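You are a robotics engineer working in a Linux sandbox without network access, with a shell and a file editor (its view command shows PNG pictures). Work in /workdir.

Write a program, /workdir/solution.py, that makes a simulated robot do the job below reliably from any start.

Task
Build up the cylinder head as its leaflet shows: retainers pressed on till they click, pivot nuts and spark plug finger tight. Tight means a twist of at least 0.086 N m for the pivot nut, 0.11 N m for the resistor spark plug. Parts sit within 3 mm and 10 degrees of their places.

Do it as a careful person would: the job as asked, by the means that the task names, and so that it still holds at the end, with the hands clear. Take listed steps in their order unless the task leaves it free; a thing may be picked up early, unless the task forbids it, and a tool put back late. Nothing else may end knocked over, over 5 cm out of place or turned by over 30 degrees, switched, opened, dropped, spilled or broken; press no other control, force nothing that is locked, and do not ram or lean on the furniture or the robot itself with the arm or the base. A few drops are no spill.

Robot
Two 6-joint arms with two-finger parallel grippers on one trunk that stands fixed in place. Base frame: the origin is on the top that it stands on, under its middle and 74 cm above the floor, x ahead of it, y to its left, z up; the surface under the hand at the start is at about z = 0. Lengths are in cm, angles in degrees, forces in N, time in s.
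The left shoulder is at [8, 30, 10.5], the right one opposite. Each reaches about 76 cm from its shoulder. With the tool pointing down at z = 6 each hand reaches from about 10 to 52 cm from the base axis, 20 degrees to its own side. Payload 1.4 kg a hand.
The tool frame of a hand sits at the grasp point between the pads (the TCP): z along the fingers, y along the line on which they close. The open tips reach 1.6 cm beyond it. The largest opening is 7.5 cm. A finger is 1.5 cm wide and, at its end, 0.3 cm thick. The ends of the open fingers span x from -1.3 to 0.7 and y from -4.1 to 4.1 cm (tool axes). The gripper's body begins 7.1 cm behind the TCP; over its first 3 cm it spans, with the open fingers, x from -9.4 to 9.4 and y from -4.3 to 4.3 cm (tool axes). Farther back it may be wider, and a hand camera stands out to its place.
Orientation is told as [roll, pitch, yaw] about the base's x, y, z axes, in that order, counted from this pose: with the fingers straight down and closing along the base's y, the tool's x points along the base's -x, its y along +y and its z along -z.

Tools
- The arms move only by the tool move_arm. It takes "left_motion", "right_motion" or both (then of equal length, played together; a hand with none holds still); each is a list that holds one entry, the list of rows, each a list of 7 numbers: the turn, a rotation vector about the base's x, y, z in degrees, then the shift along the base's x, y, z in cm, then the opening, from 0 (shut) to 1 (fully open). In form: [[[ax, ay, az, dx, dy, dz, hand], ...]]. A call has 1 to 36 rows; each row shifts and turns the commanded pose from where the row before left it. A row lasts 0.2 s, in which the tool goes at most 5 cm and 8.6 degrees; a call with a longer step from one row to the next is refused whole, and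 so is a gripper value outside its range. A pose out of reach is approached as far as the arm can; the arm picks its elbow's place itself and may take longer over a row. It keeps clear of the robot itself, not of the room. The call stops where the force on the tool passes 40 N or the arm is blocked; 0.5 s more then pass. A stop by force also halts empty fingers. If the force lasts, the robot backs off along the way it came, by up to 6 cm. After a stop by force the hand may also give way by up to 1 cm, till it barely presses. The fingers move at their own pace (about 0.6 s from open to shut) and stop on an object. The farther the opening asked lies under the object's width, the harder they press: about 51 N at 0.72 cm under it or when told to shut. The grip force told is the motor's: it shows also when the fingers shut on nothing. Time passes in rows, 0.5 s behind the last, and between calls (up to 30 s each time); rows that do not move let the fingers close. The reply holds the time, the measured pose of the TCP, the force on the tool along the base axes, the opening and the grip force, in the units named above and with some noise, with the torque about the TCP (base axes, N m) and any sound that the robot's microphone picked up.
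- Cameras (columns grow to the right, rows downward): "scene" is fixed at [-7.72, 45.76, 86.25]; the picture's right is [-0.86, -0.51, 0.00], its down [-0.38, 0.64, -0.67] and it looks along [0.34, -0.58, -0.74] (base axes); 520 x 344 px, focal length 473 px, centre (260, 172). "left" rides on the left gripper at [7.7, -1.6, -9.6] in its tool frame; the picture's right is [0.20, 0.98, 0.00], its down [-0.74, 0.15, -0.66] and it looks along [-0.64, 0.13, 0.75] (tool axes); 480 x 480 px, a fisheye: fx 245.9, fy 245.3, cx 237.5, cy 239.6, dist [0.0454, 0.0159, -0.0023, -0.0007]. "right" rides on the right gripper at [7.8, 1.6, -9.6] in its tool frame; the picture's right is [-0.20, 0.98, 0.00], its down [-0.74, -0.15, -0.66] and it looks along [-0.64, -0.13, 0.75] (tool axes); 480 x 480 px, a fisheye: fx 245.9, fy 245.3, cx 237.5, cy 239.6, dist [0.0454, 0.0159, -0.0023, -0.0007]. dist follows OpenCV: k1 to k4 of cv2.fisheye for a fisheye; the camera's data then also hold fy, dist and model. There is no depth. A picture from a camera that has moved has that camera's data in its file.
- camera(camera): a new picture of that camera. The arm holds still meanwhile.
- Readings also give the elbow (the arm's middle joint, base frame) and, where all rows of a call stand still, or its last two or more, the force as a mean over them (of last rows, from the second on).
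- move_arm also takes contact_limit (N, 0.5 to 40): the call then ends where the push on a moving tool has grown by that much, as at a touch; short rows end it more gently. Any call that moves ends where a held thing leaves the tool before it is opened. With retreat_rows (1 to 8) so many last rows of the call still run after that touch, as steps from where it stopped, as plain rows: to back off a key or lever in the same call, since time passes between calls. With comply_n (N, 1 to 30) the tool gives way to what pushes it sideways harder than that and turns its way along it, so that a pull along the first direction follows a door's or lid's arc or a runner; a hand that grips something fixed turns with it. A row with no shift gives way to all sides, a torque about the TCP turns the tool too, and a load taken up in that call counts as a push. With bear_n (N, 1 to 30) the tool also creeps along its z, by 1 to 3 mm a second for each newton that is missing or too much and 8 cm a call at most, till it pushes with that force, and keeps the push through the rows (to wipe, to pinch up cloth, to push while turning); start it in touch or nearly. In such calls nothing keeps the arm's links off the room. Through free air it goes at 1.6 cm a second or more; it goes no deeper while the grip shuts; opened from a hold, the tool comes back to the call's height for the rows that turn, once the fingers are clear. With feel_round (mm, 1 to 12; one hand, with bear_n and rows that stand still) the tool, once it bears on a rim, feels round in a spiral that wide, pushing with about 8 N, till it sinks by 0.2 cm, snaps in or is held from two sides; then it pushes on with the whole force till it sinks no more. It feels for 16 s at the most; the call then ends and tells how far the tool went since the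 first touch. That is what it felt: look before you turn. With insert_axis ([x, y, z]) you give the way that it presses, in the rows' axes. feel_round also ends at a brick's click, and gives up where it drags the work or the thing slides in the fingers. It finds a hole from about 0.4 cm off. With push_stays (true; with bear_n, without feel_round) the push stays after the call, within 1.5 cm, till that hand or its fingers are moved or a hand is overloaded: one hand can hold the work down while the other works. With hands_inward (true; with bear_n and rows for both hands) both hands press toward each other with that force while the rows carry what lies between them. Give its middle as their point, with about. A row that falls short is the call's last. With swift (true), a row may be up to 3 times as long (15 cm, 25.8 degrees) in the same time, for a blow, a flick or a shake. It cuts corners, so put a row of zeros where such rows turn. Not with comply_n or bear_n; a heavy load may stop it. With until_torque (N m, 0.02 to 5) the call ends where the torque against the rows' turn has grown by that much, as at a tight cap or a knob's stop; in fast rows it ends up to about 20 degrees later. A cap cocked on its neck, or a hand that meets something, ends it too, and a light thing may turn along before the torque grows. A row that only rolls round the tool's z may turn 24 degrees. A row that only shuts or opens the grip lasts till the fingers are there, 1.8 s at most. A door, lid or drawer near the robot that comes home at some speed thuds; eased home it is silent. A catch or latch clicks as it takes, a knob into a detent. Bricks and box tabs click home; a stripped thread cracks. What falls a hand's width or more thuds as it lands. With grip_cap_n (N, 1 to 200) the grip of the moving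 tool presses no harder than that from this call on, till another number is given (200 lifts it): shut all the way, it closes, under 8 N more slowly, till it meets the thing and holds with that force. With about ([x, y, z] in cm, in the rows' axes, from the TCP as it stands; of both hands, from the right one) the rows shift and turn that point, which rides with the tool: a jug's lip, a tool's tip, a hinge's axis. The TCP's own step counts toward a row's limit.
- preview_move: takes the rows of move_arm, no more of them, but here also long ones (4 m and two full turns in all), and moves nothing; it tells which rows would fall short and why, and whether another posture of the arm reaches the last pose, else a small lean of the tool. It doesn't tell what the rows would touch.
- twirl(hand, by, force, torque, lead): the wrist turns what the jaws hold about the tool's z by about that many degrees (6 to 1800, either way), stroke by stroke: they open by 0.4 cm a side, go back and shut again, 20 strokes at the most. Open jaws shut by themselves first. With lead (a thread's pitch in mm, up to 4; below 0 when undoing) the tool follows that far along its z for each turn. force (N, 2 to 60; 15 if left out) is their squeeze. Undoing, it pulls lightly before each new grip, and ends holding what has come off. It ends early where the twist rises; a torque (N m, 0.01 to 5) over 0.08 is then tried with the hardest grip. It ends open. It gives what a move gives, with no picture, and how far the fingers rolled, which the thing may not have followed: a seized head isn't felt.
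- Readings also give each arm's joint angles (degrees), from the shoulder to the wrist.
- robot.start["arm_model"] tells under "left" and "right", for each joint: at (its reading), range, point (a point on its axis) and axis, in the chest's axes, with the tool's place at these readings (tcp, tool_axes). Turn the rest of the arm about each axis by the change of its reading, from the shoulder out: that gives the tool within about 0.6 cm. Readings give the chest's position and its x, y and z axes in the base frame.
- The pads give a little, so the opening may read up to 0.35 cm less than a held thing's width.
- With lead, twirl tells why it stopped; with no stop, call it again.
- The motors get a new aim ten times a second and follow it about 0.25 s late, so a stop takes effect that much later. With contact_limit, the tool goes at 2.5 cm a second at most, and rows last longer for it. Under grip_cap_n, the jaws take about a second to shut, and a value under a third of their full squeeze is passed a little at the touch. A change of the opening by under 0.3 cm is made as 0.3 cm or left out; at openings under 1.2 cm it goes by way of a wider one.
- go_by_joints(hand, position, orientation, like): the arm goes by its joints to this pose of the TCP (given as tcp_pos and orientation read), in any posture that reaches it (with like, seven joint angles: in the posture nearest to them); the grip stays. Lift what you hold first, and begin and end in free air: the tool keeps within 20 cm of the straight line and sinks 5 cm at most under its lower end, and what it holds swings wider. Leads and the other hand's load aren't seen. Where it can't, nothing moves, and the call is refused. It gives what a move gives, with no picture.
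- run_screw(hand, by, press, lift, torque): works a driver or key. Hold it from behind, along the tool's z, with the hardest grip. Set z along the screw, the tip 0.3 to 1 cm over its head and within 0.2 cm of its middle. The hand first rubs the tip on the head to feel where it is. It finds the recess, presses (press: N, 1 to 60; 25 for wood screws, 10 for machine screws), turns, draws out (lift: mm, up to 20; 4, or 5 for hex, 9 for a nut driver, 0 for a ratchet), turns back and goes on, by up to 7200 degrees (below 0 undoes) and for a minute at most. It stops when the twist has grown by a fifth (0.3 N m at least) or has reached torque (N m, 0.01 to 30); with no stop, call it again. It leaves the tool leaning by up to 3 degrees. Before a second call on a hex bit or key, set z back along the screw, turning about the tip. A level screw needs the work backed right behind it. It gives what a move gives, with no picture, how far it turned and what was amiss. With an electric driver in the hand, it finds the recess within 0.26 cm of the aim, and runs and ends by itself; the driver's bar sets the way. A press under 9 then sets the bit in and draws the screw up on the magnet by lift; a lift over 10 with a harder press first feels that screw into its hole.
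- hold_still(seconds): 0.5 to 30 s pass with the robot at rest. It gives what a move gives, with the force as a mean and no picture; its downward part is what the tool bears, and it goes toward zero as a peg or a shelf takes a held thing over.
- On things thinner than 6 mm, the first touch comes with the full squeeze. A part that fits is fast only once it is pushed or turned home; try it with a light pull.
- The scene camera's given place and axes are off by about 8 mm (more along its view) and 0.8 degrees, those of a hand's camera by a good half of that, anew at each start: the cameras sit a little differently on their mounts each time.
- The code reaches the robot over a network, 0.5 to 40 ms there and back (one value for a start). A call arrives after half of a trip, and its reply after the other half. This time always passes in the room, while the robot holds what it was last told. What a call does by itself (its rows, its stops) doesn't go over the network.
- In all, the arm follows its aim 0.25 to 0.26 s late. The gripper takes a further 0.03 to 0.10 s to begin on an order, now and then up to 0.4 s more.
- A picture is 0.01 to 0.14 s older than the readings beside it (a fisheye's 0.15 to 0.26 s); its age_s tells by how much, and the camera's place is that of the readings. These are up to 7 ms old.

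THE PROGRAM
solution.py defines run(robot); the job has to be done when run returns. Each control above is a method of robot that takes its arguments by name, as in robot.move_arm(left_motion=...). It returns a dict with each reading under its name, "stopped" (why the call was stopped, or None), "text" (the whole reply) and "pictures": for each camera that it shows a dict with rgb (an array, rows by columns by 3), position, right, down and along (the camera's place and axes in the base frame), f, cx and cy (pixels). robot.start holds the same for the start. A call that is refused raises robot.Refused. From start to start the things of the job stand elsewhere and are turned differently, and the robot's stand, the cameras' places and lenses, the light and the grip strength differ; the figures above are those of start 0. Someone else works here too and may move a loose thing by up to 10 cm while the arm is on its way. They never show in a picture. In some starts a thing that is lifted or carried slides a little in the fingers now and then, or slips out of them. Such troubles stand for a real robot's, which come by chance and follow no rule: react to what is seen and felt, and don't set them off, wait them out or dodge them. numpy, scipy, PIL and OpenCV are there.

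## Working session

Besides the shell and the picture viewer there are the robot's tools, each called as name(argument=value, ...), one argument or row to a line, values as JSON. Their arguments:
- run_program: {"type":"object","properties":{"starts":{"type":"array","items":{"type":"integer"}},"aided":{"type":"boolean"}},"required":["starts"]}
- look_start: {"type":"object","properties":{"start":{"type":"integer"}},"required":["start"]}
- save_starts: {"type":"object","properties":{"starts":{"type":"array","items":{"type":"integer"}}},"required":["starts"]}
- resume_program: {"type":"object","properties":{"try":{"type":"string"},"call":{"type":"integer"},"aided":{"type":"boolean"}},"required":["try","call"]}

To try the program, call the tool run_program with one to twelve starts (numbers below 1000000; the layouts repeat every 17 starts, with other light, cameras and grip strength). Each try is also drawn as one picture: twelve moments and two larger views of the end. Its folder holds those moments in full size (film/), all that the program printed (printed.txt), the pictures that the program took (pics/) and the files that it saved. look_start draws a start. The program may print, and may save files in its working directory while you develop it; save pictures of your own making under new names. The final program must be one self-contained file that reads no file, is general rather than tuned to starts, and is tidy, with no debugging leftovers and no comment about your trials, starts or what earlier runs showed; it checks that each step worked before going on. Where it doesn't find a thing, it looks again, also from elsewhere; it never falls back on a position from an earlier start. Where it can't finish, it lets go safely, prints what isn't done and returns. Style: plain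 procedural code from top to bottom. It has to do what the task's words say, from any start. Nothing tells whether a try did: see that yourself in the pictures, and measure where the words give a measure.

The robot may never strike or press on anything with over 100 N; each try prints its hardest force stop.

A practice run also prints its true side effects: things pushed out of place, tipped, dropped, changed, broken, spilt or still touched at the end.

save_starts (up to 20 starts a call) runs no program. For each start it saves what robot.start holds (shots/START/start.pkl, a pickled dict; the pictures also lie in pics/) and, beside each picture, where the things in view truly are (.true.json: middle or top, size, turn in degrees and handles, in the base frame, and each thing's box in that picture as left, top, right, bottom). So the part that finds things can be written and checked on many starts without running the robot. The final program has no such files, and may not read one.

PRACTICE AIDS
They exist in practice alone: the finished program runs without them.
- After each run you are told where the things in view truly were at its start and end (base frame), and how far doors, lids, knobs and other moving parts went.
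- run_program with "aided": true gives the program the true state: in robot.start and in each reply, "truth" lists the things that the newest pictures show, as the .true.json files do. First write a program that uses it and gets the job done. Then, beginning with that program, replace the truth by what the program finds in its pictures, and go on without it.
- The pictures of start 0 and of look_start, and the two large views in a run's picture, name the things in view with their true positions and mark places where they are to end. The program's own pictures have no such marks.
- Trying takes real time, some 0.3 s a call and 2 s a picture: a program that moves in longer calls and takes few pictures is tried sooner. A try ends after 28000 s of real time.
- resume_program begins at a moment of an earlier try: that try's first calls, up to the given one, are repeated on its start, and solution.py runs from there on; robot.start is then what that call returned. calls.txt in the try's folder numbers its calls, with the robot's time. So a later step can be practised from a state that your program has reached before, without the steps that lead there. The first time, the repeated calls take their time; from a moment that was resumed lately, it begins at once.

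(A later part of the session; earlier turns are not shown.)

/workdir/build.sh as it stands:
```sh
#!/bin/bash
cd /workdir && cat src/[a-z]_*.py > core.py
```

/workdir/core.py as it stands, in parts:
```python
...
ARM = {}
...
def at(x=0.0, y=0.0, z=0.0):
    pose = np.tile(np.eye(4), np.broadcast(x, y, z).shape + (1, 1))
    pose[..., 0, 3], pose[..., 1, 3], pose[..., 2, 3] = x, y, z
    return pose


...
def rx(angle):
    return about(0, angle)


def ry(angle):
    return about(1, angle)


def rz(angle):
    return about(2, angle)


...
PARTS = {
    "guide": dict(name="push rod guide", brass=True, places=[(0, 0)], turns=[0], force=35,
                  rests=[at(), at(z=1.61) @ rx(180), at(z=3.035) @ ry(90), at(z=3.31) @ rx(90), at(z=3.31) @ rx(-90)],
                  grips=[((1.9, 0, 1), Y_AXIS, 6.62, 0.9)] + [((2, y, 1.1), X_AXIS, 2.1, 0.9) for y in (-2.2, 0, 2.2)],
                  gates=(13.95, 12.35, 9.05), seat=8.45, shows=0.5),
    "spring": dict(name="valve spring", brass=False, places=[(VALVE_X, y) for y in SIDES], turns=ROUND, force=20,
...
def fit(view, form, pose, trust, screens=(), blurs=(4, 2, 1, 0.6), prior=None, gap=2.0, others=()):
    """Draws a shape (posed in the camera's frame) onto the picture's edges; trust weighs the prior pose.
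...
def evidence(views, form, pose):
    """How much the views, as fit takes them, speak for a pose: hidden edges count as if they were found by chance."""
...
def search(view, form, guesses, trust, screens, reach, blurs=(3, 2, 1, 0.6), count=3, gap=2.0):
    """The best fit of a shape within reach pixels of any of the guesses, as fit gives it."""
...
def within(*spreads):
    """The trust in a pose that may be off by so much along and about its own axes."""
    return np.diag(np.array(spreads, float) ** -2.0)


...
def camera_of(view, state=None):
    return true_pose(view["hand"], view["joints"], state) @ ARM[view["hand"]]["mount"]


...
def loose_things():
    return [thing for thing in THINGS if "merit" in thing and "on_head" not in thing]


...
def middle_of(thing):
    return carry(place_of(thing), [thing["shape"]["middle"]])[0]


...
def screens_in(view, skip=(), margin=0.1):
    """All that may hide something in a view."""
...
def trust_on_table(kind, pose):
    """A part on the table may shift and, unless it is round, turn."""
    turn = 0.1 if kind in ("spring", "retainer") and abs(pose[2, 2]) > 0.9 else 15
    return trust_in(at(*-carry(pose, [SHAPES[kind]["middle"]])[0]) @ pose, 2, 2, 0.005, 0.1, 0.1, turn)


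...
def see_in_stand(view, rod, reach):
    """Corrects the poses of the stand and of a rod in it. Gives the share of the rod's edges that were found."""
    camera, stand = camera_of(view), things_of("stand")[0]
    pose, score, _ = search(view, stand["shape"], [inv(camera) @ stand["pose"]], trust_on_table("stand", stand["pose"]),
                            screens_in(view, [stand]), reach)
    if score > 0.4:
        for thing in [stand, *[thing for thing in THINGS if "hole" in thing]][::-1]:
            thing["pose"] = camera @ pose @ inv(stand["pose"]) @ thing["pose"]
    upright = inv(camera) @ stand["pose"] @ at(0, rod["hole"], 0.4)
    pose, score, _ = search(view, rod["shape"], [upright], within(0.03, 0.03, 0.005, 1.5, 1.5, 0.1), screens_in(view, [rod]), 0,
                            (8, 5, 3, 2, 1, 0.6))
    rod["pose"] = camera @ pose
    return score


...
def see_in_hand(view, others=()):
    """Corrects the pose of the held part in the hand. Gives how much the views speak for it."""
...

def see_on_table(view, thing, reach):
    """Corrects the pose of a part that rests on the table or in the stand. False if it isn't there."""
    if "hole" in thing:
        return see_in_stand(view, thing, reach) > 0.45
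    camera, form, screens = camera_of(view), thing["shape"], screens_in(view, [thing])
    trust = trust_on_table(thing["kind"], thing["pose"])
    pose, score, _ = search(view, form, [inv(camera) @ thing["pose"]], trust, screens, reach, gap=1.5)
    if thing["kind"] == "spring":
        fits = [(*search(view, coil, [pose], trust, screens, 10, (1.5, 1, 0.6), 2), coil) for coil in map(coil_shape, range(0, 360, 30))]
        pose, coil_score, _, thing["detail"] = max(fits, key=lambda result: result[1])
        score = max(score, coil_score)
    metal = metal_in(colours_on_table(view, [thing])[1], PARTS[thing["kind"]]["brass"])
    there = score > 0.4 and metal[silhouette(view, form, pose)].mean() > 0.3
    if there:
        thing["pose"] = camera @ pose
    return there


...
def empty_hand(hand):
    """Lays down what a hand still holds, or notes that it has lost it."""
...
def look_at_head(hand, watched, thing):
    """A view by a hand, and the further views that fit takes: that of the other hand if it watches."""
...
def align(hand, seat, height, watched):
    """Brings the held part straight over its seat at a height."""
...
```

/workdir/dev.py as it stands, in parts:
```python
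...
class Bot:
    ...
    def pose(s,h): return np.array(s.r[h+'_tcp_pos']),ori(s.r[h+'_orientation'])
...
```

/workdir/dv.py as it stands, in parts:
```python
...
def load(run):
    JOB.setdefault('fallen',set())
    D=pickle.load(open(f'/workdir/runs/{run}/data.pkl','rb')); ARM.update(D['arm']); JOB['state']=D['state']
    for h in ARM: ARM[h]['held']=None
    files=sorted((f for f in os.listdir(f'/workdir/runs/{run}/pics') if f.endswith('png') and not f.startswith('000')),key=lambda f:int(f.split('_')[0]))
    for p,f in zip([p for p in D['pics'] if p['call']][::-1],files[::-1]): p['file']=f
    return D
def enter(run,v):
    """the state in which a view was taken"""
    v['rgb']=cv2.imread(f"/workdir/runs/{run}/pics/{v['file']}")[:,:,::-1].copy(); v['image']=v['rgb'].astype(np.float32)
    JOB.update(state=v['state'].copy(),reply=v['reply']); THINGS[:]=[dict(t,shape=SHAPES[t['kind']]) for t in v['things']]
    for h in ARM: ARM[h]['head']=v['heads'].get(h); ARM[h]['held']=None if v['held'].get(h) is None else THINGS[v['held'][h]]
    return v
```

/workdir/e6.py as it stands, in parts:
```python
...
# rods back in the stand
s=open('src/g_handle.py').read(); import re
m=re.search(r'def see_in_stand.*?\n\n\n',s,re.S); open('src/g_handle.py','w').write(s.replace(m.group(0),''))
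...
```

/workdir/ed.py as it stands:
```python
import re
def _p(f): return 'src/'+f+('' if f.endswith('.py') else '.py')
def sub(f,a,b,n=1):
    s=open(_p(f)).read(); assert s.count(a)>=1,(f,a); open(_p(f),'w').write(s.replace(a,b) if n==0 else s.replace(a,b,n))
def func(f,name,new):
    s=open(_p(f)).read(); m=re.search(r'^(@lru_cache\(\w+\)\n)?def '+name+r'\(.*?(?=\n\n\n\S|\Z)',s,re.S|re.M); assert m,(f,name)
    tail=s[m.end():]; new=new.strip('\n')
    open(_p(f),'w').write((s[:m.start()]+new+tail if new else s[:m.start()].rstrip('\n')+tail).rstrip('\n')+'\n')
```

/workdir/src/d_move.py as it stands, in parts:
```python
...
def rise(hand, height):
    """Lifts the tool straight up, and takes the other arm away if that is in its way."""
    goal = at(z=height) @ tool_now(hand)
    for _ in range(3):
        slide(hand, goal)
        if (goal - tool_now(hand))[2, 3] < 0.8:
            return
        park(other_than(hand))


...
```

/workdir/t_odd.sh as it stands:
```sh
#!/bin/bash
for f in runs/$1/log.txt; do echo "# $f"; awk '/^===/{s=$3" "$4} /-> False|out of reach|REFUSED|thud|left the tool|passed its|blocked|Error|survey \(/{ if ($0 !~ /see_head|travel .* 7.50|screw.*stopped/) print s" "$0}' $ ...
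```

View /workdir/v/a.png

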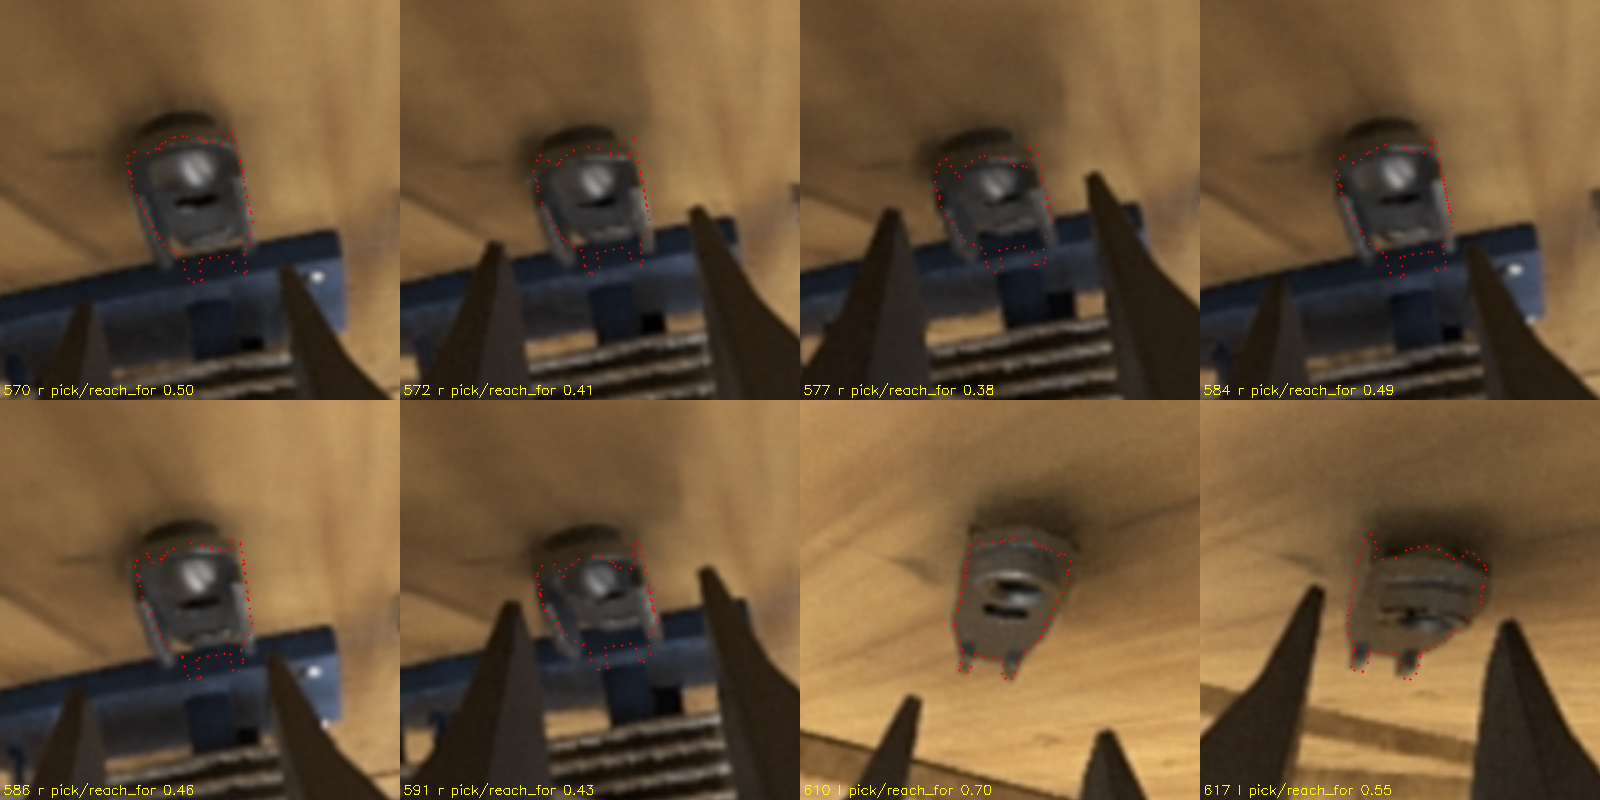

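```bash
cd /workdir && cat > t_rev.py <<'E'
from dv import *
import glob,collections
out=collections.defaultdict(list)
for run in sorted(glob.glob('runs/'+sys.argv[1])):
    run=run.split('/')[1]; D=load(run); last=None
    for v in D['pics']:
        if not v['tag'].endswith('reach_for') or 'file' not in v: continue
        f=[f for f in v['fits'] if f[0] in('rocker','guide','nut','retainer')]
        if not f: continue
        enter(run,v); cam=camera_of(v); kind=f[-1][0]
        thing=min([t for t in loose_things() if t['kind']==kind],key=lambda t:norm((t['pose']-cam@f[-1][1])[:3,3]))
        form=thing['shape']; screens=screens_in(v,[thing]); P=cam@f[-1][1]; m=form['middle']
        for name,flip in (('x',rx(180)),('y',ry(180)),('z',rz(180)))[:3 if kind in('rocker','guide') else 1]:
            R=P@at(*m)@flip@at(*-m)
            p,s,_=search(v,form,[inv(cam)@R],trust_on_table(kind,R),screens,12,gap=1.5)
            if max(s,f[-1][2])>.4: out[kind+name].append((round(f[-1][2]-s,2),round(f[-1][2],2),run[9:],v['call']))
for k,l in sorted(out.items()):
    l.sort(); print(k,len(l),'median',float(l[len(l)//2][0]),' '.join(f'{a}({b}) {d}/{e};' for a,b,d,e in l[:14]))
E
export OMP_NUM_THREADS=1; (python t_rev.py '037_*' > p1.txt 2>&1 &); python t_rev.py '034_*' > p2.txt 2>&1; sleep 25; cat p1.txt p2.txt
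```

```text
guidex 72 median 0.31 0.14(0.69) 54/78; 0.14(0.78) 55/51; 0.16(0.74) 54/75; 0.17(0.77) 55/53; 0.18(0.7) 56/127; 0.19(0.71) 58/67; 0.2(0.7) 49/74; 0.21(0.6) 51/53; 0.21(0.69) 49/72; 0.22(0.68) 51/64; 0.22(0.68) 56/124; 0.22(0.71) 54/73; 0.23(0.75) 53/98; 0.24(0.7) 56/122;
guidey 72 median 0.06 0.0(0.68) 51/64; 0.02(0.68) 56/124; 0.02(0.69) 49/72; 0.02(0.7) 49/74; 0.02(0.7) 56/122; 0.02(0.73) 51/66; 0.02(0.73) 58/98; 0.02(0.76) 54/89; 0.03(0.73) 58/80; 0.03(0.75) 58/100; 0.03(0.75) 58/103; 0.03(0.76) 49/92; 0.04(0.74) 48/75; 0.04(0.75) 53/98;
guidez 72 median 0.36 0.18(0.6) 51/53; 0.24(0.63) 56/108; 0.25(0.7) 56/127; 0.26(0.68) 51/64; 0.26(0.68) 56/124; 0.26(0.74) 55/56; 0.27(0.75) 55/75; 0.28(0.66) 49/79; 0.28(0.7) 56/122; 0.28(0.75) 53/98; 0.3(0.69) 49/72; 0.3(0.77) 50/107; 0.3(0.77) 55/71; 0.3(0.79) 55/69;
nutx 84 median 0.19 0.06(0.4) 58/737; 0.07(0.47) 58/734; 0.07(0.48) 56/760; 0.07(0.6) 56/757; 0.08(0.65) 47/697; 0.08(0.65) 53/688; 0.1(0.54) 58/732; 0.1(0.56) 56/622; 0.11(0.56) 50/828; 0.11(0.58) 50/822; 0.11(0.66) 52/704; 0.11(0.72) 50/719; 0.12(0.55) 50/850; 0.12(0.61) 56/741;
retainerx 77 median 0.05 -0.06(0.74) 58/293; -0.05(0.7) 54/323; -0.05(0.74) 48/246; -0.03(0.74) 50/341; -0.03(0.79) 58/229; -0.03(0.8) 58/227; -0.02(0.73) 58/291; -0.02(0.76) 56/341; -0.02(0.77) 49/246; -0.02(0.8) 56/259; -0.01(0.75) 57/285; -0.0(0.76) 48/253; 0.0(0.78) 51/569; -0.0(0.79) 58/234;
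rockerx 143 median 0.09 -0.17(0.46) 49/586; -0.17(0.5) 49/570; -0.15(0.41) 49/572; -0.11(0.61) 52/433; -0.1(0.49) 49/584; -0.09(0.38) 49/577; -0.09(0.6) 49/452; -0.09(0.65) 47/424; -0.09(0.67) 47/478; -0.09(0.67) 47/493; -0.08(0.47) 50/611; -0.08(0.58) 52/435; -0.08(0.69) 47/495; -0.07(0.67) 47/426;
rockery 142 median 0.21 -0.23(0.56) 50/591; -0.13(0.54) 50/589; -0.09(0.55) 50/595; -0.06(0.46) 49/586; -0.05(0.59) 56/552; -0.04(0.47) 50/611; -0.03(0.5) 50/608; -0.02(0.54) 50/606; -0.01(0.41) 49/572; 0.0(0.49) 49/584; 0.01(0.67) 47/476; 0.02(0.61) 52/433; 0.03(0.5) 49/570; 0.03(0.65) 47/424;
rockerz 143 median 0.16 -0.2(0.5) 50/608; -0.18(0.54) 50/606; -0.17(0.47) 50/611; -0.15(0.38) 49/577; -0.12(0.43) 49/591; -0.09(0.55) 50/595; -0.08(0.41) 49/572; -0.04(0.46) 49/586; -0.04(0.49) 49/584; -0.04(0.56) 50/591; -0.02(0.54) 50/589; -0.0(0.5) 49/570; 0.02(0.55) 49/617; 0.02(0.67) 50/667;
guidex 51 median 0.31 0.09(0.51) 36/128; 0.13(0.66) 41/155; 0.2(0.72) 30/104; 0.22(0.72) 30/102; 0.22(0.73) 43/62; 0.23(0.77) 41/152; 0.24(0.68) 39/82; 0.25(0.66) 39/87; 0.25(0.71) 42/78; 0.25(0.79) 41/150; 0.26(0.73) 43/64; 0.26(0.76) 27/69; 0.27(0.7) 45/70; 0.27(0.72) 43/67;
guidey 51 median 0.06 -0.01(0.51) 36/128; -0.01(0.72) 30/104; 0.01(0.72) 30/102; 0.01(0.76) 27/69; 0.02(0.73) 30/109; 0.03(0.66) 39/87; 0.03(0.68) 39/82; 0.03(0.71) 36/125; 0.03(0.77) 46/85; 0.04(0.66) 39/84; 0.04(0.73) 45/49; 0.04(0.75) 27/75; 0.04(0.77) 46/87; 0.04(0.82) 41/170;
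guidez 51 median 0.38 0.14(0.51) 36/128; 0.16(0.72) 30/104; 0.22(0.72) 30/102; 0.23(0.66) 39/87; 0.24(0.75) 27/75; 0.26(0.7) 45/70; 0.26(0.76) 27/69; 0.29(0.66) 39/84; 0.29(0.66) 41/155; 0.3(0.73) 30/109; 0.3(0.75) 27/71; 0.3(0.75) 43/87; 0.3(0.81) 36/146; 0.32(0.68) 39/82;
nutx 97 median 0.18 -0.07(0.5) 30/898; -0.0(0.55) 36/803; 0.04(0.43) 41/779; 0.04(0.44) 39/826; 0.05(0.6) 30/895; 0.06(0.56) 39/823; 0.07(0.6) 43/537; 0.07(0.63) 36/634; 0.09(0.58) 45/628; 0.1(0.67) 45/777; 0.1(0.7) 45/775; 0.11(0.62) 45/801; 0.11(0.64) 30/876; 0.11(0.7) 30/893;
retainerx 72 median 0.05 -0.07(0.71) 39/270; -0.06(0.75) 30/396; -0.05(0.77) 41/379; -0.03(0.78) 41/329; -0.03(0.79) 39/263; -0.03(0.79) 42/311; -0.02(0.69) 30/407; -0.02(0.75) 39/265; -0.02(0.76) 30/314; -0.01(0.75) 40/237; -0.01(0.8) 41/322; 0.0(0.75) 30/309; 0.0(0.75) 30/393; -0.0(0.75) 40/234;
rockerx 102 median 0.12 -0.11(0.68) 44/695; -0.09(0.62) 30/563; -0.09(0.63) 30/547; -0.09(0.64) 30/561; -0.08(0.66) 30/545; -0.07(0.66) 27/505; -0.05(0.64) 40/426; -0.04(0.73) 44/693; -0.03(0.42) 30/663; -0.02(0.7) 27/503; -0.01(0.65) 39/580; -0.01(0.67) 40/424; 0.0(0.6) 39/585; 0.02(0.41) 30/661;
rockery 102 median 0.23 -0.01(0.42) 30/663; -0.0(0.61) 39/578; 0.01(0.41) 30/661; 0.03(0.63) 30/547; 0.04(0.64) 30/561; 0.05(0.64) 40/426; 0.08(0.62) 30/563; 0.08(0.66) 30/545; 0.09(0.65) 39/580; 0.1(0.61) 27/528; 0.11(0.68) 27/520; 0.11(0.68) 44/695; 0.12(0.6) 39/585; 0.12(0.7) 27/503;
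rockerz 103 median 0.17 -0.06(0.39) 30/618; -0.02(0.42) 30/663; 0.03(0.41) 30/661; 0.06(0.72) 46/804; 0.06(0.77) 46/796; 0.07(0.47) 30/645; 0.07(0.61) 27/528; 0.07(0.7) 43/478; 0.09(0.63) 41/521; 0.09(0.7) 27/503; 0.09(0.71) 41/519; 0.09(0.75) 43/473; 0.1(0.64) 40/426; 0.1(0.66) 27/505;
```

```bash
cd /workdir && cat > t_rev2.py <<'E'
from dv import *
import glob,collections
out=collections.defaultdict(list)
for run in sorted(glob.glob('runs/'+sys.argv[1])):
    run=run.split('/')[1]; D=load(run); P=D['pics']; n=0; lastcall=-99
    for own,side in zip(P,P[1:]):
        h=own['hand']
        if not(own['tag']=='align/locate' and side['tag']=='align/locate' and own['held'].get(h) is not None and side['hand']!=h and 'file' in own): continue
        kind=own['things'][own['held'][h]]['kind']
        if kind not in('rocker','guide','nut','retainer'): continue
        f=[f for f in own['fits'] if f[0]==kind]
        if not f: continue
        enter(run,own); enter(run,side); thing=ARM[h]['held']; form=thing['shape']; m=form['middle']; pose=f[-1][1]
        if own['width']<.5*thing['width']: continue
        link=inv(camera_of(side))@ARM[side['hand']]['head']@inv(ARM[h]['head'])@camera_of(own)
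        thing['in_hand']=ARM[h]['mount']@pose
        views=[(own,np.eye(4),screens_in(own,[thing])),(side,link,screens_in(side,[thing]))]
        e0=evidence(views,form,pose)
        for name,flip in (('x',rx(180)),('y',ry(180)),('z',rz(180)))[:3 if kind in('rocker','guide') else 1]:
            R=pose@at(*m)@flip@at(*-m)
            p=fit(own,form,R,within(.3,.3,.3,2,4,2),views[0][2],(3,2,1,.6),R,1.5,views[1:])[0]
            out[kind+name].append((round(e0-evidence(views,form,p),2),round(e0,2),run[9:],own['call']))
for k,l in sorted(out.items()):
    l.sort(); print(k,len(l),'median',float(l[len(l)//2][0]),' '.join(f'{a}({b}) {d}/{e};' for a,b,d,e in l[:12]))
E
export OMP_NUM_THREADS=1; (python t_rev2.py '037_*' > p1.txt 2>&1 &); python t_rev2.py '034_*' > p2.txt 2>&1; sleep 10; cat p1.txt p2.txt
```

```text
guidex 34 median 0.31 0.12(0.01) 56/138; 0.19(0.29) 55/96; 0.21(0.05) 56/149; 0.24(0.04) 56/145; 0.24(0.28) 55/91; 0.25(0.31) 48/92; 0.27(0.25) 57/68; 0.28(0.15) 54/114; 0.29(0.17) 49/139; 0.29(0.19) 49/134; 0.29(0.25) 53/129; 0.3(0.17) 51/89;
guidey 34 median 0.13 0.0(0.01) 56/138; 0.01(0.05) 56/149; 0.04(0.04) 56/145; 0.05(0.31) 48/92; 0.06(0.13) 49/129; 0.06(0.19) 49/134; 0.08(0.25) 57/68; 0.09(0.17) 49/139; 0.09(0.18) 57/61; 0.09(0.29) 55/96; 0.1(0.19) 52/102; 0.1(0.2) 57/72;
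guidez 34 median 0.38 0.13(0.04) 56/145; 0.22(0.05) 56/149; 0.24(0.01) 56/138; 0.31(0.28) 55/91; 0.31(0.29) 55/96; 0.31(0.31) 48/92; 0.31(0.33) 48/96; 0.32(0.17) 49/139; 0.32(0.2) 57/72; 0.34(0.25) 53/129; 0.35(0.18) 57/61; 0.35(0.19) 49/134;
nutx 79 median 0.15 0.02(0.06) 48/730; 0.03(0.15) 47/571; 0.04(0.1) 56/795; 0.06(0.1) 58/614; 0.07(0.07) 56/640; 0.07(0.08) 48/584; 0.07(0.09) 57/711; 0.07(0.1) 56/778; 0.07(0.11) 48/717; 0.07(0.12) 51/1124; 0.07(0.14) 53/544; 0.07(0.15) 55/739;
retainerx 97 median 0.08 -0.09(0.11) 54/346; -0.07(0.15) 48/279; -0.06(0.1) 57/240; -0.03(0.08) 51/602; -0.03(0.15) 50/446; 0.0(0.09) 52/282; 0.0(0.12) 56/312; 0.0(0.17) 49/273; 0.01(0.08) 57/224; 0.01(0.11) 47/315; 0.01(0.12) 47/306; 0.01(0.12) 48/266;
rockerx 70 median 0.23 -0.03(-0.16) 50/621; -0.01(0.03) 47/508; 0.01(-0.07) 56/601; 0.01(0.1) 47/516; 0.02(0.02) 47/527; 0.06(-0.02) 56/597; 0.07(0.05) 47/512; 0.08(0.05) 49/511; 0.08(0.06) 57/527; 0.09(-0.07) 54/576; 0.09(0.04) 51/943; 0.1(0.06) 52/478;
rockery 70 median 0.32 -0.01(-0.07) 50/632; 0.0(-0.05) 50/628; 0.03(-0.16) 50/621; 0.06(0.05) 47/512; 0.11(0.07) 47/520; 0.12(0.02) 47/527; 0.12(0.08) 47/532; 0.14(0.1) 47/516; 0.15(0.03) 47/508; 0.19(-0.02) 56/590; 0.2(0.06) 57/527; 0.2(0.09) 49/516;
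rockerz 70 median 0.17 -0.3(-0.16) 50/621; -0.28(-0.07) 50/632; -0.25(-0.05) 50/628; 0.03(-0.07) 54/576; 0.04(0.05) 47/512; 0.05(0.03) 47/508; 0.06(0.11) 57/454; 0.07(-0.02) 56/590; 0.07(0.04) 52/482; 0.07(0.05) 49/511; 0.08(0.06) 57/527; 0.09(0.02) 47/527;
guidex 48 median 0.29 0.13(0.13) 45/139; 0.16(0.3) 27/91; 0.2(0.21) 45/119; 0.2(0.23) 45/88; 0.21(0.19) 42/164; 0.21(0.19) 45/83; 0.22(0.09) 42/92; 0.22(0.09) 42/113; 0.23(0.2) 45/167; 0.23(0.24) 40/75; 0.24(0.2) 39/112; 0.25(0.18) 45/107;
guidey 48 median 0.11 0.02(0.21) 45/119; 0.03(0.09) 42/92; 0.03(0.13) 45/139; 0.03(0.18) 39/98; 0.04(0.19) 45/83; 0.05(0.18) 45/107; 0.05(0.27) 46/120; 0.06(0.2) 39/112; 0.06(0.23) 45/88; 0.06(0.24) 45/143; 0.07(0.15) 42/98; 0.07(0.21) 45/171;
guidez 48 median 0.4 0.22(0.2) 39/112; 0.28(0.25) 36/160; 0.29(0.18) 39/98; 0.3(0.24) 40/75; 0.32(0.18) 30/120; 0.32(0.23) 45/88; 0.33(0.26) 39/105; 0.33(0.3) 27/91; 0.35(0.13) 45/139; 0.35(0.21) 45/171; 0.35(0.29) 44/103; 0.35(0.31) 43/101;
nutx 92 median 0.1 -0.04(0.08) 43/694; -0.0(0.14) 44/911; 0.01(0.09) 43/709; 0.01(0.14) 43/713; 0.02(0.08) 36/649; 0.02(0.11) 27/730; 0.03(0.05) 39/679; 0.03(0.08) 40/687; 0.03(0.12) 43/705; 0.03(0.13) 39/663; 0.04(0.01) 45/816; 0.04(0.11) 36/659;
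retainerx 108 median 0.07 -0.06(0.09) 30/341; -0.03(0.16) 40/188; -0.02(0.15) 36/291; -0.02(0.18) 27/238; -0.01(0.13) 36/287; -0.01(0.17) 39/356; -0.01(0.17) 44/460; -0.01(0.2) 40/192; 0.0(0.17) 44/402; -0.0(0.18) 44/368; 0.0(0.19) 44/413; -0.0(0.2) 39/361;
rockerx 90 median 0.23 -0.01(0.04) 39/628; -0.0(0.09) 36/607; 0.01(0.03) 30/714; 0.01(0.03) 39/623; 0.02(0.05) 42/674; 0.04(0.02) 42/637; 0.04(0.07) 42/644; 0.04(0.07) 43/500; 0.05(0.06) 30/701; 0.07(0.02) 30/696; 0.07(0.05) 42/660; 0.08(0.03) 30/719;
rockery 90 median 0.31 0.04(-0.03) 30/708; 0.07(0.02) 30/696; 0.07(0.03) 30/719; 0.09(0.03) 30/714; 0.1(0.03) 39/623; 0.12(0.06) 30/701; 0.12(0.09) 36/607; 0.13(0.09) 43/494; 0.14(0.07) 43/500; 0.14(0.15) 36/502; 0.15(0.02) 42/637; 0.16(0.04) 39/628;
rockerz 90 median 0.17 0.05(0.02) 30/696; 0.07(-0.04) 30/578; 0.07(-0.03) 30/708; 0.07(0.03) 30/714; 0.07(0.13) 41/611; 0.07(0.19) 43/429; 0.08(0.17) 41/538; 0.09(0.04) 39/628; 0.09(0.07) 43/500; 0.09(0.11) 30/582; 0.11(0.17) 41/615; 0.11(0.2) 43/434;
```

```bash
cd /workdir && cat > e8.py <<'E'
from ed import *
sub('g_handle','''def see_on_table(view, thing, reach):''','''def see_flipped(view, others):
    """Whether the views show the held part end for end or upside down from what was thought. If so, that is noted."""
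    see_in_hand(view, others)
    thing, back = ARM[view["hand"]]["held"], inv(ARM[view["hand"]]["mount"])
    form, middle, screens = thing["shape"], at(*thing["shape"]["middle"]), screens_in(view, [thing])
    views, flips = [(view, np.eye(4), screens), *others], middle @ np.array([rx(180), ry(180), rz(180)]) @ inv(middle)
    poses = [fit(view, form, back @ thing["in_hand"] @ flip, within(0.3, 0.3, 0.3, 2, 4, 2), screens, (3, 2, 1, 0.6), None, 1.5, others)[0]
             for flip in flips[:3 if len(PARTS[thing["kind"]]["turns"]) == 1 else 1]]
    gains = np.array([evidence(views, form, pose) for pose in poses]) - evidence(views, form, back @ thing["in_hand"])
    if gains.max() > 0.14:
        thing.update(in_hand=inv(back) @ poses[gains.argmax()], gripped=thing["gripped"] @ flips[gains.argmax()])
    return gains.max() > 0.14


def weigh_ends(view, thing, score):
    """Notes a part on the table as lying the other way round if, over all views so far, it scores better so."""
    middle = at(*middle_of(thing))
    turned, camera = middle @ rz(180) @ inv(middle) @ thing["pose"], camera_of(view)
    pose, rival, _ = search(view, thing["shape"], [inv(camera) @ turned], trust_on_table(thing["kind"], turned),
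                            screens_in(view, [thing]), 12, gap=1.5)
    thing["lead"] = thing.get("lead", 0) + score - rival
    if thing["lead"] < -0.03:
        thing.update(pose=camera @ pose, lead=-thing["lead"])


def see_on_table(view, thing, reach):''')
sub('g_handle','''        thing["pose"] = camera @ pose
    return there''','''        thing["pose"] = camera @ pose
        if thing["kind"] in ("rocker", "nut"):
            weigh_ends(view, thing, score)
    return there''')
sub('h_fit','''    for _ in range(3):
        align(hand, seat, hover, watched)''','''    if watched and "length" not in PARTS[thing["kind"]] and see_flipped(*look_at_head(hand, watched, thing)):
        empty_hand(hand)
        return False
    for _ in range(3):
        align(hand, seat, hover, watched)''')
E
python e8.py; ./build.sh; cat t_self.py; grep -h "robot's body\|robot itself\|meet" runs/03[2-7]_*/log.txt | sed -E 's/^\[[0-9]+\] *//; s/row [0-9]+/row N/' | sort | uniq -c | sort -rn | head -20 | cut -c1-250
```

```text
from dv import *
import glob
def gaps(h,j,w):
    T=read_pose(h,j); out=[]
    pts={'fing':carry(T,hand_shape(round(w,1))['dots']),'cam':carry(T,CAMERA_BOX['dots'])}
    for name,p in pts.items():
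        q=p-[*ARM[h]['base'],0]; d=distances_to(SHAPES['shoulder'],q); k=d.argmin(); m=distances_to(SHAPES['mast'],p)
        out.append(f"{name} own {d[k]:.1f} r{norm(q[k,:2]):.1f} z{q[k,2]:.0f} t{carry(inv(T),[p[k]])[0].round()} mast {m.min():.1f}")
    b=arm_balls(h,j); out.append(f"link-mast {norm(b[5:,:2],axis=1).min():.1f}")
    return ' | '.join(out)
for run in sorted(glob.glob('runs/03[247]_*')):
    run=run.split('/')[1]
    if "robot's body" not in open(f'runs/{run}/log.txt').read(): continue
    D=load(run); n=0
    for c,nm,st,r,cmd in D['replies']:
        if "robot's body" in r.get('text',''):
            h='left' if 'left hand out of' in r['text'] else 'right'; JOB['reply']=r; j=joints_now(h); n+=1
            if n<9: print(run[1:].replace('_start','_'),c,h[0],st.split('/')[-1][:6],j.round(),gaps(h,j,r[h+'_grip_width']))
      9 ! move_arm insert/align/settle ["left hand out of reach, approached as far as the arm can: row N (row 7: the arm would meet the robot's body; short by 0.5 cm and 0.0 degrees)"]
      8 ! move_arm insert/pass_gates/wiggle ["left hand out of reach, approached as far as the arm can: row N (row 29: the arm would meet the robot's body; short by 0.3 cm and 0.0 degrees)"]
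      7 ! move_arm insert/align/settle ["left hand out of reach, approached as far as the arm can: row N (row 6: the arm would meet the robot's body; short by 0.4 cm and 0.0 degrees)"]
      6 ! move_arm insert/pass_gates ["left hand out of reach, approached as far as the arm can: row N (row 2: the arm would meet the robot's body; short by 0.3 cm and 0.0 degrees)"]
      6 ! move_arm insert/align/settle ["left hand out of reach, approached as far as the arm can: row N (row 6: the arm would meet the robot's body; short by 0.5 cm and 0.0 degrees)"]
      5 ! move_arm insert/pass_gates/wiggle ["left hand out of reach, approached as far as the arm can: row N (row 29: the arm would meet the robot's body; short by 0.4 cm and 0.0 degrees)"]
      5 ! move_arm insert/pass_gates ["left hand out of reach, approached as far as the arm can: row N (row 3: the arm would meet the robot's body; short by 0.3 cm and 0.0 degrees)"]
      5 ! move_arm insert/pass_gates ["left hand out of reach, approached as far as the arm can: row N (row 2: the arm would meet the robot's body; short by 0.4 cm and 0.0 degrees)"]
      5 ! move_arm insert/align/settle ["left hand out of reach, approached as far as the arm can: row N (row 6: the arm would meet the robot's body; short by 0.3 cm and 0.0 degrees)"]
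      5 ! move_arm insert/align/settle ["left hand out of reach, approached as far as the arm can: row N (row 5: the arm would meet the robot's body; short by 0.4 cm and 0.0 degrees)"]
      4 ! move_arm insert/align/settle ["left hand out of reach, approached as far as the arm can: row N (row 7: the arm would meet the robot's body; short by 0.6 cm and 0.0 degrees)"]
      4 ! move_arm insert/align/settle ["left hand out of reach, approached as far as the arm can: row N (row 1: the arm would meet the robot's body; short by 0.8 cm and 1.0 degrees)"]
      4 ! move_arm insert/align/settle ["left hand out of reach, approached as far as the arm can: row N (row 1: the arm would meet the robot's body; short by 0.4 cm and 1.0 degrees)"]
      3 ! move_arm insert/align/settle ["left hand out of reach, approached as far as the arm can: row N (row 7: the arm would meet the robot's body; short by 0.4 cm and 0.0 degrees)"]
      3 ! move_arm insert/align/settle ["left hand out of reach, approached as far as the arm can: row N (row 5: the arm would meet the robot's body; short by 0.6 cm and 1.0 degrees)"]
      3 ! move_arm insert/align/settle ["left hand out of reach, approached as far as the arm can: row N (row 1: the arm would meet the robot's body; short by 0.9 cm and 3.0 degrees)", 'hardest press of base, trunk or arm so far: 38 N']
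      3 ! move_arm insert/align/settle ["left hand out of reach, approached as far as the arm can: row N (row 1: the arm would meet the robot's body; short by 0.7 cm and 1.0 degrees)"]
      3 ! move_arm insert/align/settle ["left hand out of reach, approached as far as the arm can: row N (row 1: the arm would meet the robot's body; short by 0.6 cm and 2.0 degrees)"]
      3 ! move_arm insert/align/settle ["left hand out of reach, approached as far as the arm can: row N (row 1: the arm would meet the robot's body; short by 0.5 cm and 2.0 degrees)"]
      3 ! move_arm insert/align/settle ["left hand out of reach, approached as far as the arm can: row N (row 1: the arm would meet the robot's body; short by 0.4 cm and 4.0 degrees)", 'hardest press of base, trunk or arm so far: 38 N']
```

```bash
cd /workdir && python t_self.py | cut -c1-200; grep -c "robot's body" runs/03[47]_*/log.txt | grep -v ":0"; grep "choose_move rocker" runs/037_start54/log.txt | cut -c1-170 | head -24
```

```text
32_13 874 l settle [-101.  -15.  124.   59.   51.   95.] fing own 8.8 r18.2 z10 t[-9. -5. -7.] mast -0.4 | cam own 11.8 r19.1 z21 t[ -0.  -2. -13.] mast 4.2 | link-mast 3.4
32_13 878 l settle [-101.  -15.  124.   60.   51.   95.] fing own 9.1 r18.2 z10 t[-9. -5. -7.] mast -0.4 | cam own 11.8 r19.1 z21 t[  0.  -2. -13.] mast 4.1 | link-mast 3.4
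32_13 882 l settle [-101.  -15.  124.   60.   51.   95.] fing own 9.2 r18.1 z10 t[-9. -5. -7.] mast -0.3 | cam own 11.8 r19.1 z21 t[  0.  -2. -13.] mast 4.1 | link-mast 3.4
32_13 886 l settle [-101.  -15.  124.   60.   51.   95.] fing own 9.1 r18.1 z10 t[-9. -5. -7.] mast -0.3 | cam own 11.7 r19.1 z21 t[  0.  -2. -13.] mast 4.1 | link-mast 3.5
32_13 888 l pass_g [-101.  -15.  124.   59.   51.   95.] fing own 8.8 r18.1 z10 t[-9. -5. -7.] mast -0.4 | cam own 11.7 r19.1 z21 t[  0.  -2. -13.] mast 4.1 | link-mast 3.5
32_13 892 l wiggle [-103.  -15.  125.   63.   51.   92.] fing own 8.6 r17.0 z9 t[-9. -5. -7.] mast 0.3 | cam own 10.8 r18.1 z21 t[  0.  -2. -13.] mast 4.4 | link-mast 4.2
32_13 899 l settle [-101.  -14.  123.   61.   51.   95.] fing own 9.2 r18.2 z10 t[-9. -5. -7.] mast -0.5 | cam own 11.9 r19.3 z22 t[  0.  -2. -13.] mast 4.0 | link-mast 3.2
32_13 902 l settle [-101.  -15.  124.   59.   51.   96.] fing own 8.9 r18.2 z10 t[-9. -5. -7.] mast -0.4 | cam own 11.8 r19.1 z21 t[ -0.  -3. -13.] mast 4.1 | link-mast 3.5
32_30 887 l pass_g [-101.  -15.  124.   60.   50.   95.] fing own 8.9 r18.2 z10 t[-9. -5. -7.] mast -0.5 | cam own 11.8 r19.1 z21 t[  0.  -3. -13.] mast 4.1 | link-mast 3.4
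32_30 898 l settle [-101.  -14.  123.   61.   50.   95.] fing own 9.1 r18.2 z10 t[-9. -5. -7.] mast -0.5 | cam own 11.9 r19.2 z21 t[  0.  -2. -13.] mast 4.1 | link-mast 3.2
32_30 902 l settle [-101.  -15.  124.   60.   50.   96.] fing own 9.0 r18.0 z10 t[-9. -5. -7.] mast -0.3 | cam own 11.8 r19.1 z21 t[  0.  -3. -13.] mast 4.2 | link-mast 3.4
32_30 906 l settle [-101.  -14.  123.   61.   51.   95.] fing own 9.2 r18.1 z10 t[-9. -5. -7.] mast -0.4 | cam own 11.9 r19.2 z21 t[  0.  -3. -13.] mast 4.0 | link-mast 3.3
32_30 910 l settle [-101.  -15.  125.   59.   52.   95.] fing own 8.7 r18.0 z10 t[-9. -5. -7.] mast -0.2 | cam own 11.6 r18.9 z21 t[  0.  -2. -13.] mast 4.2 | link-mast 3.6
32_30 912 l pass_g [-101.  -15.  125.   58.   52.   95.] fing own 8.6 r18.0 z9 t[-9. -5. -7.] mast -0.2 | cam own 11.6 r18.9 z21 t[ -0.  -2. -13.] mast 4.3 | link-mast 3.6
32_30 916 l wiggle [-103.  -15.  126.   61.   51.   92.] fing own 8.3 r17.1 z9 t[-9. -5. -7.] mast 0.3 | cam own 10.8 r18.1 z21 t[  0.  -3. -13.] mast 4.4 | link-mast 4.2
32_30 923 l settle [-101.  -14.  123.   61.   49.   95.] fing own 9.1 r18.2 z10 t[-9. -5. -7.] mast -0.6 | cam own 12.0 r19.3 z21 t[  0.  -3. -13.] mast 4.0 | link-mast 3.2
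34_30 634 l travel [-75.  44.  46.  72. -41.  87.] fing own 33.3 r44.9 z22 t[ -4.  -3. -17.] mast 12.2 | cam own 33.4 r47.5 z11 t[  9.  -4. -13.] mast 18.1 | link-mast 13.6
34_30 636 l travel [-75.  44.  47.  72. -41.  87.] fing own 33.3 r44.8 z22 t[ -4.  -3. -17.] mast 12.1 | cam own 33.3 r47.4 z11 t[  9.  -4. -13.] mast 18.0 | link-mast 13.5
34_30 642 l feel_t [-76.  48.  45.  72. -35.  70.] fing own 33.9 r44.9 z11 t[  1.  -5. -10.] mast 14.1 | cam own 30.6 r44.4 z6 t[ 11.  -4. -11.] mast 17.2 | link-mast 12.9
34_30 658 l travel [-76.  41.  52.  64. -43.  61.] fing own 33.2 r44.6 z22 t[ -3.  -3. -17.] mast 13.5 | cam own 29.7 r42.5 z11 t[  9.  -4. -13.] mast 16.0 | link-mast 13.3
34_30 662 l reach_ [-75.  41.  54.  61. -43.  63.] fing own 33.2 r44.6 z21 t[ -4.  -3. -17.] mast 13.4 | cam own 30.0 r43.0 z9 t[  9.  -3. -13.] mast 16.2 | link-mast 13.4
34_30 665 l settle [-74.  38.  58.  58. -42.  62.] fing own 32.1 r43.9 z21 t[ -3.  -3. -17.] mast 13.5 | cam own 29.0 r42.4 z10 t[  9.  -3. -13.] mast 16.5 | link-mast 14.2
34_30 667 l feel_t [-74.  38.  59.  57. -42.  62.] fing own 32.0 r43.9 z20 t[ -3.  -3. -17.] mast 13.6 | cam own 29.0 r42.5 z9 t[  9.  -4. -13.] mast 16.6 | link-mast 14.2
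34_30 1091 l settle [-101.  -15.  126.   58.   54.   95.] fing own 8.5 r17.9 z9 t[-9. -5. -7.] mast 0.1 | cam own 11.4 r18.7 z21 t[ -0.  -2. -13.] mast 4.4 | link-mast 3.8
37_54 594 r travel [ 80. -27. 127.  82.  -5. -73.] fing own 0.4 r7.8 z11 t[-2.  6. -5.] mast 6.4 | cam own 4.1 r11.4 z16 t[  0.   3. -10.] mast 15.4 | link-mast 13.0
37_54 596 r travel [ 79. -27. 127.  82.  -4. -74.] fing own 0.4 r7.8 z11 t[-2.  6. -5.] mast 6.5 | cam own 4.1 r11.4 z16 t[ 0.  3. -9.] mast 15.6 | link-mast 13.3
37_54 602 r reach_ [ 79. -27. 128.  85. -29. 102.] fing own 0.1 r7.5 z12 t[-2. -6. -7.] mast 9.9 | cam own 4.1 r11.5 z14 t[ -0.  -3. -10.] mast 3.9 | link-mast 13.9
37_54 607 r reach_ [ 71. -30. 128.  83. -23.  93.] fing own 0.1 r7.4 z12 t[-1. -6. -7.] mast 10.5 | cam own 3.9 r11.2 z14 t[  0.  -2. -10.] mast 4.1 | link-mast 16.4
37_54 611 r travel [ 88. -27. 127.  81. -11. -58.] fing own -0.0 r7.3 z14 t[ 1.  6. -7.] mast 5.6 | cam own 2.9 r10.3 z18 t[  6.   4. -11.] mast 14.6 | link-mast 10.6
37_54 613 r travel [ 59. -26. 125.  85.  14. -97.] fing own 0.7 r8.1 z12 t[-4.  6. -5.] mast 8.4 | cam own 5.3 r12.6 z15 t[  0.   3. -10.] mast 18.1 | link-mast 20.5
37_54 619 r reach_ [ 67. -31. 129.  81. -20.  87.] fing own -0.1 r7.3 z9 t[ 1. -6. -5.] mast 10.9 | cam own 3.7 r11.0 z14 t[ -0.  -3. -10.] mast 4.6 | link-mast 18.0
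37_54 623 r travel [ 64. -30. 126.  84.   9. -93.] fing own 0.3 r7.7 z14 t[-4.  6. -7.] mast 8.0 | cam own 4.6 r11.9 z15 t[  0.   2. -10.] mast 17.5 | link-mast 18.7
runs/034_start30/log.txt:29
runs/037_start54/log.txt:16
[496] choose_move rocker (0,-2.10) -> (10.12,right,{},[ 42.08 -42.05   0.  ]) at [ 13.78 -17.67   0.84] lean 0 skew 0.0 w 5.95 
[496] choose_move rocker (0,-2.10) -> (9.21,left,{},[26.08 10.04  0.  ]) at [19.3  12.78  0.85] lean 5 skew 0.0 w 1.94 
[514] choose_move rocker (0,-2.10) -> (11.75,right,{},[14.08  5.96  0.  ]) at [ 13.78 -17.67   0.84] lean 5 skew 0.0 w 5.95 
[514] choose_move rocker (0,-2.10) -> (4.89,right,{},None) at [26.05 10.15  0.84] lean 15 skew 0.0 w 1.94 
[542] choose_move rocker (0,-2.10) -> (10.37,right,{},[26.08 10.04  0.  ]) at [ 13.78 -17.67   0.84] lean 10 skew 0.0 w 5.95 
[542] choose_move rocker (0,-2.10) -> (9.73,right,{},[16.08  7.96  0.  ]) at [36.97 -6.36  0.85] lean 0 skew 0.0 w 1.94 
[558] choose_move rocker (0,-2.10) -> (10.47,right,{},[32.08  8.04  0.  ]) at [ 13.78 -17.67   0.84] lean 10 skew 0.0 w 5.95 
[558] choose_move rocker (0,-2.10) -> (5.23,right,{},None) at [16.16  7.8   0.85] lean 10 skew 0.0 w 1.94 
[591] choose_move rocker (0,2.10) -> (10.47,right,{},[26.   10.09  0.  ]) at [ 13.78 -17.67   0.84] lean 5 skew 0.0 w 5.95 
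[595] choose_move rocker (0,2.10) -> (10.82,right,{},[26.08 10.04  0.  ]) at [ 13.78 -17.67   0.84] lean 10 skew 0.0 w 5.95 
[597] choose_move rocker (0,2.10) -> (11.43,right,{},[26.   10.09  0.  ]) at [ 13.78 -17.67   0.84] lean 30 skew 0.0 w 5.95 
[604] choose_move rocker (0,2.10) -> (12.18,right,{},[26.   10.09  0.  ]) at [ 13.45 -17.65   0.84] lean 20 skew 0.0 w 5.95 
[609] choose_move rocker (0,2.10) -> (12.65,right,{},[26.   10.09  0.  ]) at [ 13.58 -17.69   0.84] lean 10 skew 0.0 w 5.95 
[612] choose_move rocker (0,2.10) -> (12.94,right,{},[24.08 18.05  0.  ]) at [ 13.58 -17.69   0.84] lean 20 skew 0.0 w 5.95 
[614] choose_move rocker (0,2.10) -> (13.76,right,{},[26.   10.09  0.  ]) at [ 13.58 -17.69   0.84] lean 20 skew 0.0 w 5.95 
[621] choose_move rocker (0,2.10) -> (13.92,right,{},[26.08 10.04  0.  ]) at [ 13.57 -17.61   0.84] lean 10 skew 0.0 w 5.95 
[624] choose_move rocker (0,2.10) -> (14.32,right,{},[26.   10.09  0.  ]) at [ 13.57 -17.61   0.84] lean 10 skew 0.0 w 5.95 
[629] choose_move rocker (0,2.10) -> (15.01,right,{},[26.   10.09  0.  ]) at [ 13.6  -17.77   0.84] lean 35 skew 0.0 w 5.95 
[633] choose_move rocker (0,2.10) -> (15.48,right,{},[24.08 18.05  0.  ]) at [ 13.6  -17.77   0.84] lean 20 skew 0.0 w 5.95 
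[642] choose_move rocker (0,2.10) -> (15.56,right,{},[26.   10.09  0.  ]) at [ 13.7  -17.87   0.84] lean 10 skew 0.0 w 5.95 
[644] choose_move rocker (0,2.10) -> (15.82,right,{},[26.   10.09  0.  ]) at [ 13.7  -17.87   0.84] lean 35 skew 0.0 w 5.95 
[647] choose_move rocker (0,2.10) -> (16.06,right,{},[26.08 10.04  0.  ]) at [ 13.7  -17.87   0.84] lean 5 skew 0.0 w 5.95 
[650] choose_move rocker (0,2.10) -> (16.67,right,{},[26.   10.09  0.  ]) at [ 13.7  -17.87   0.84] lean 25 skew 0.0 w 5.95 
[656] choose_move rocker (0,2.10) -> (17.21,right,{},[26.   10.09  0.  ]) at [ 13.6  -17.74   0.84] lean 20 skew 0.0 w 5.95 (2s)
```

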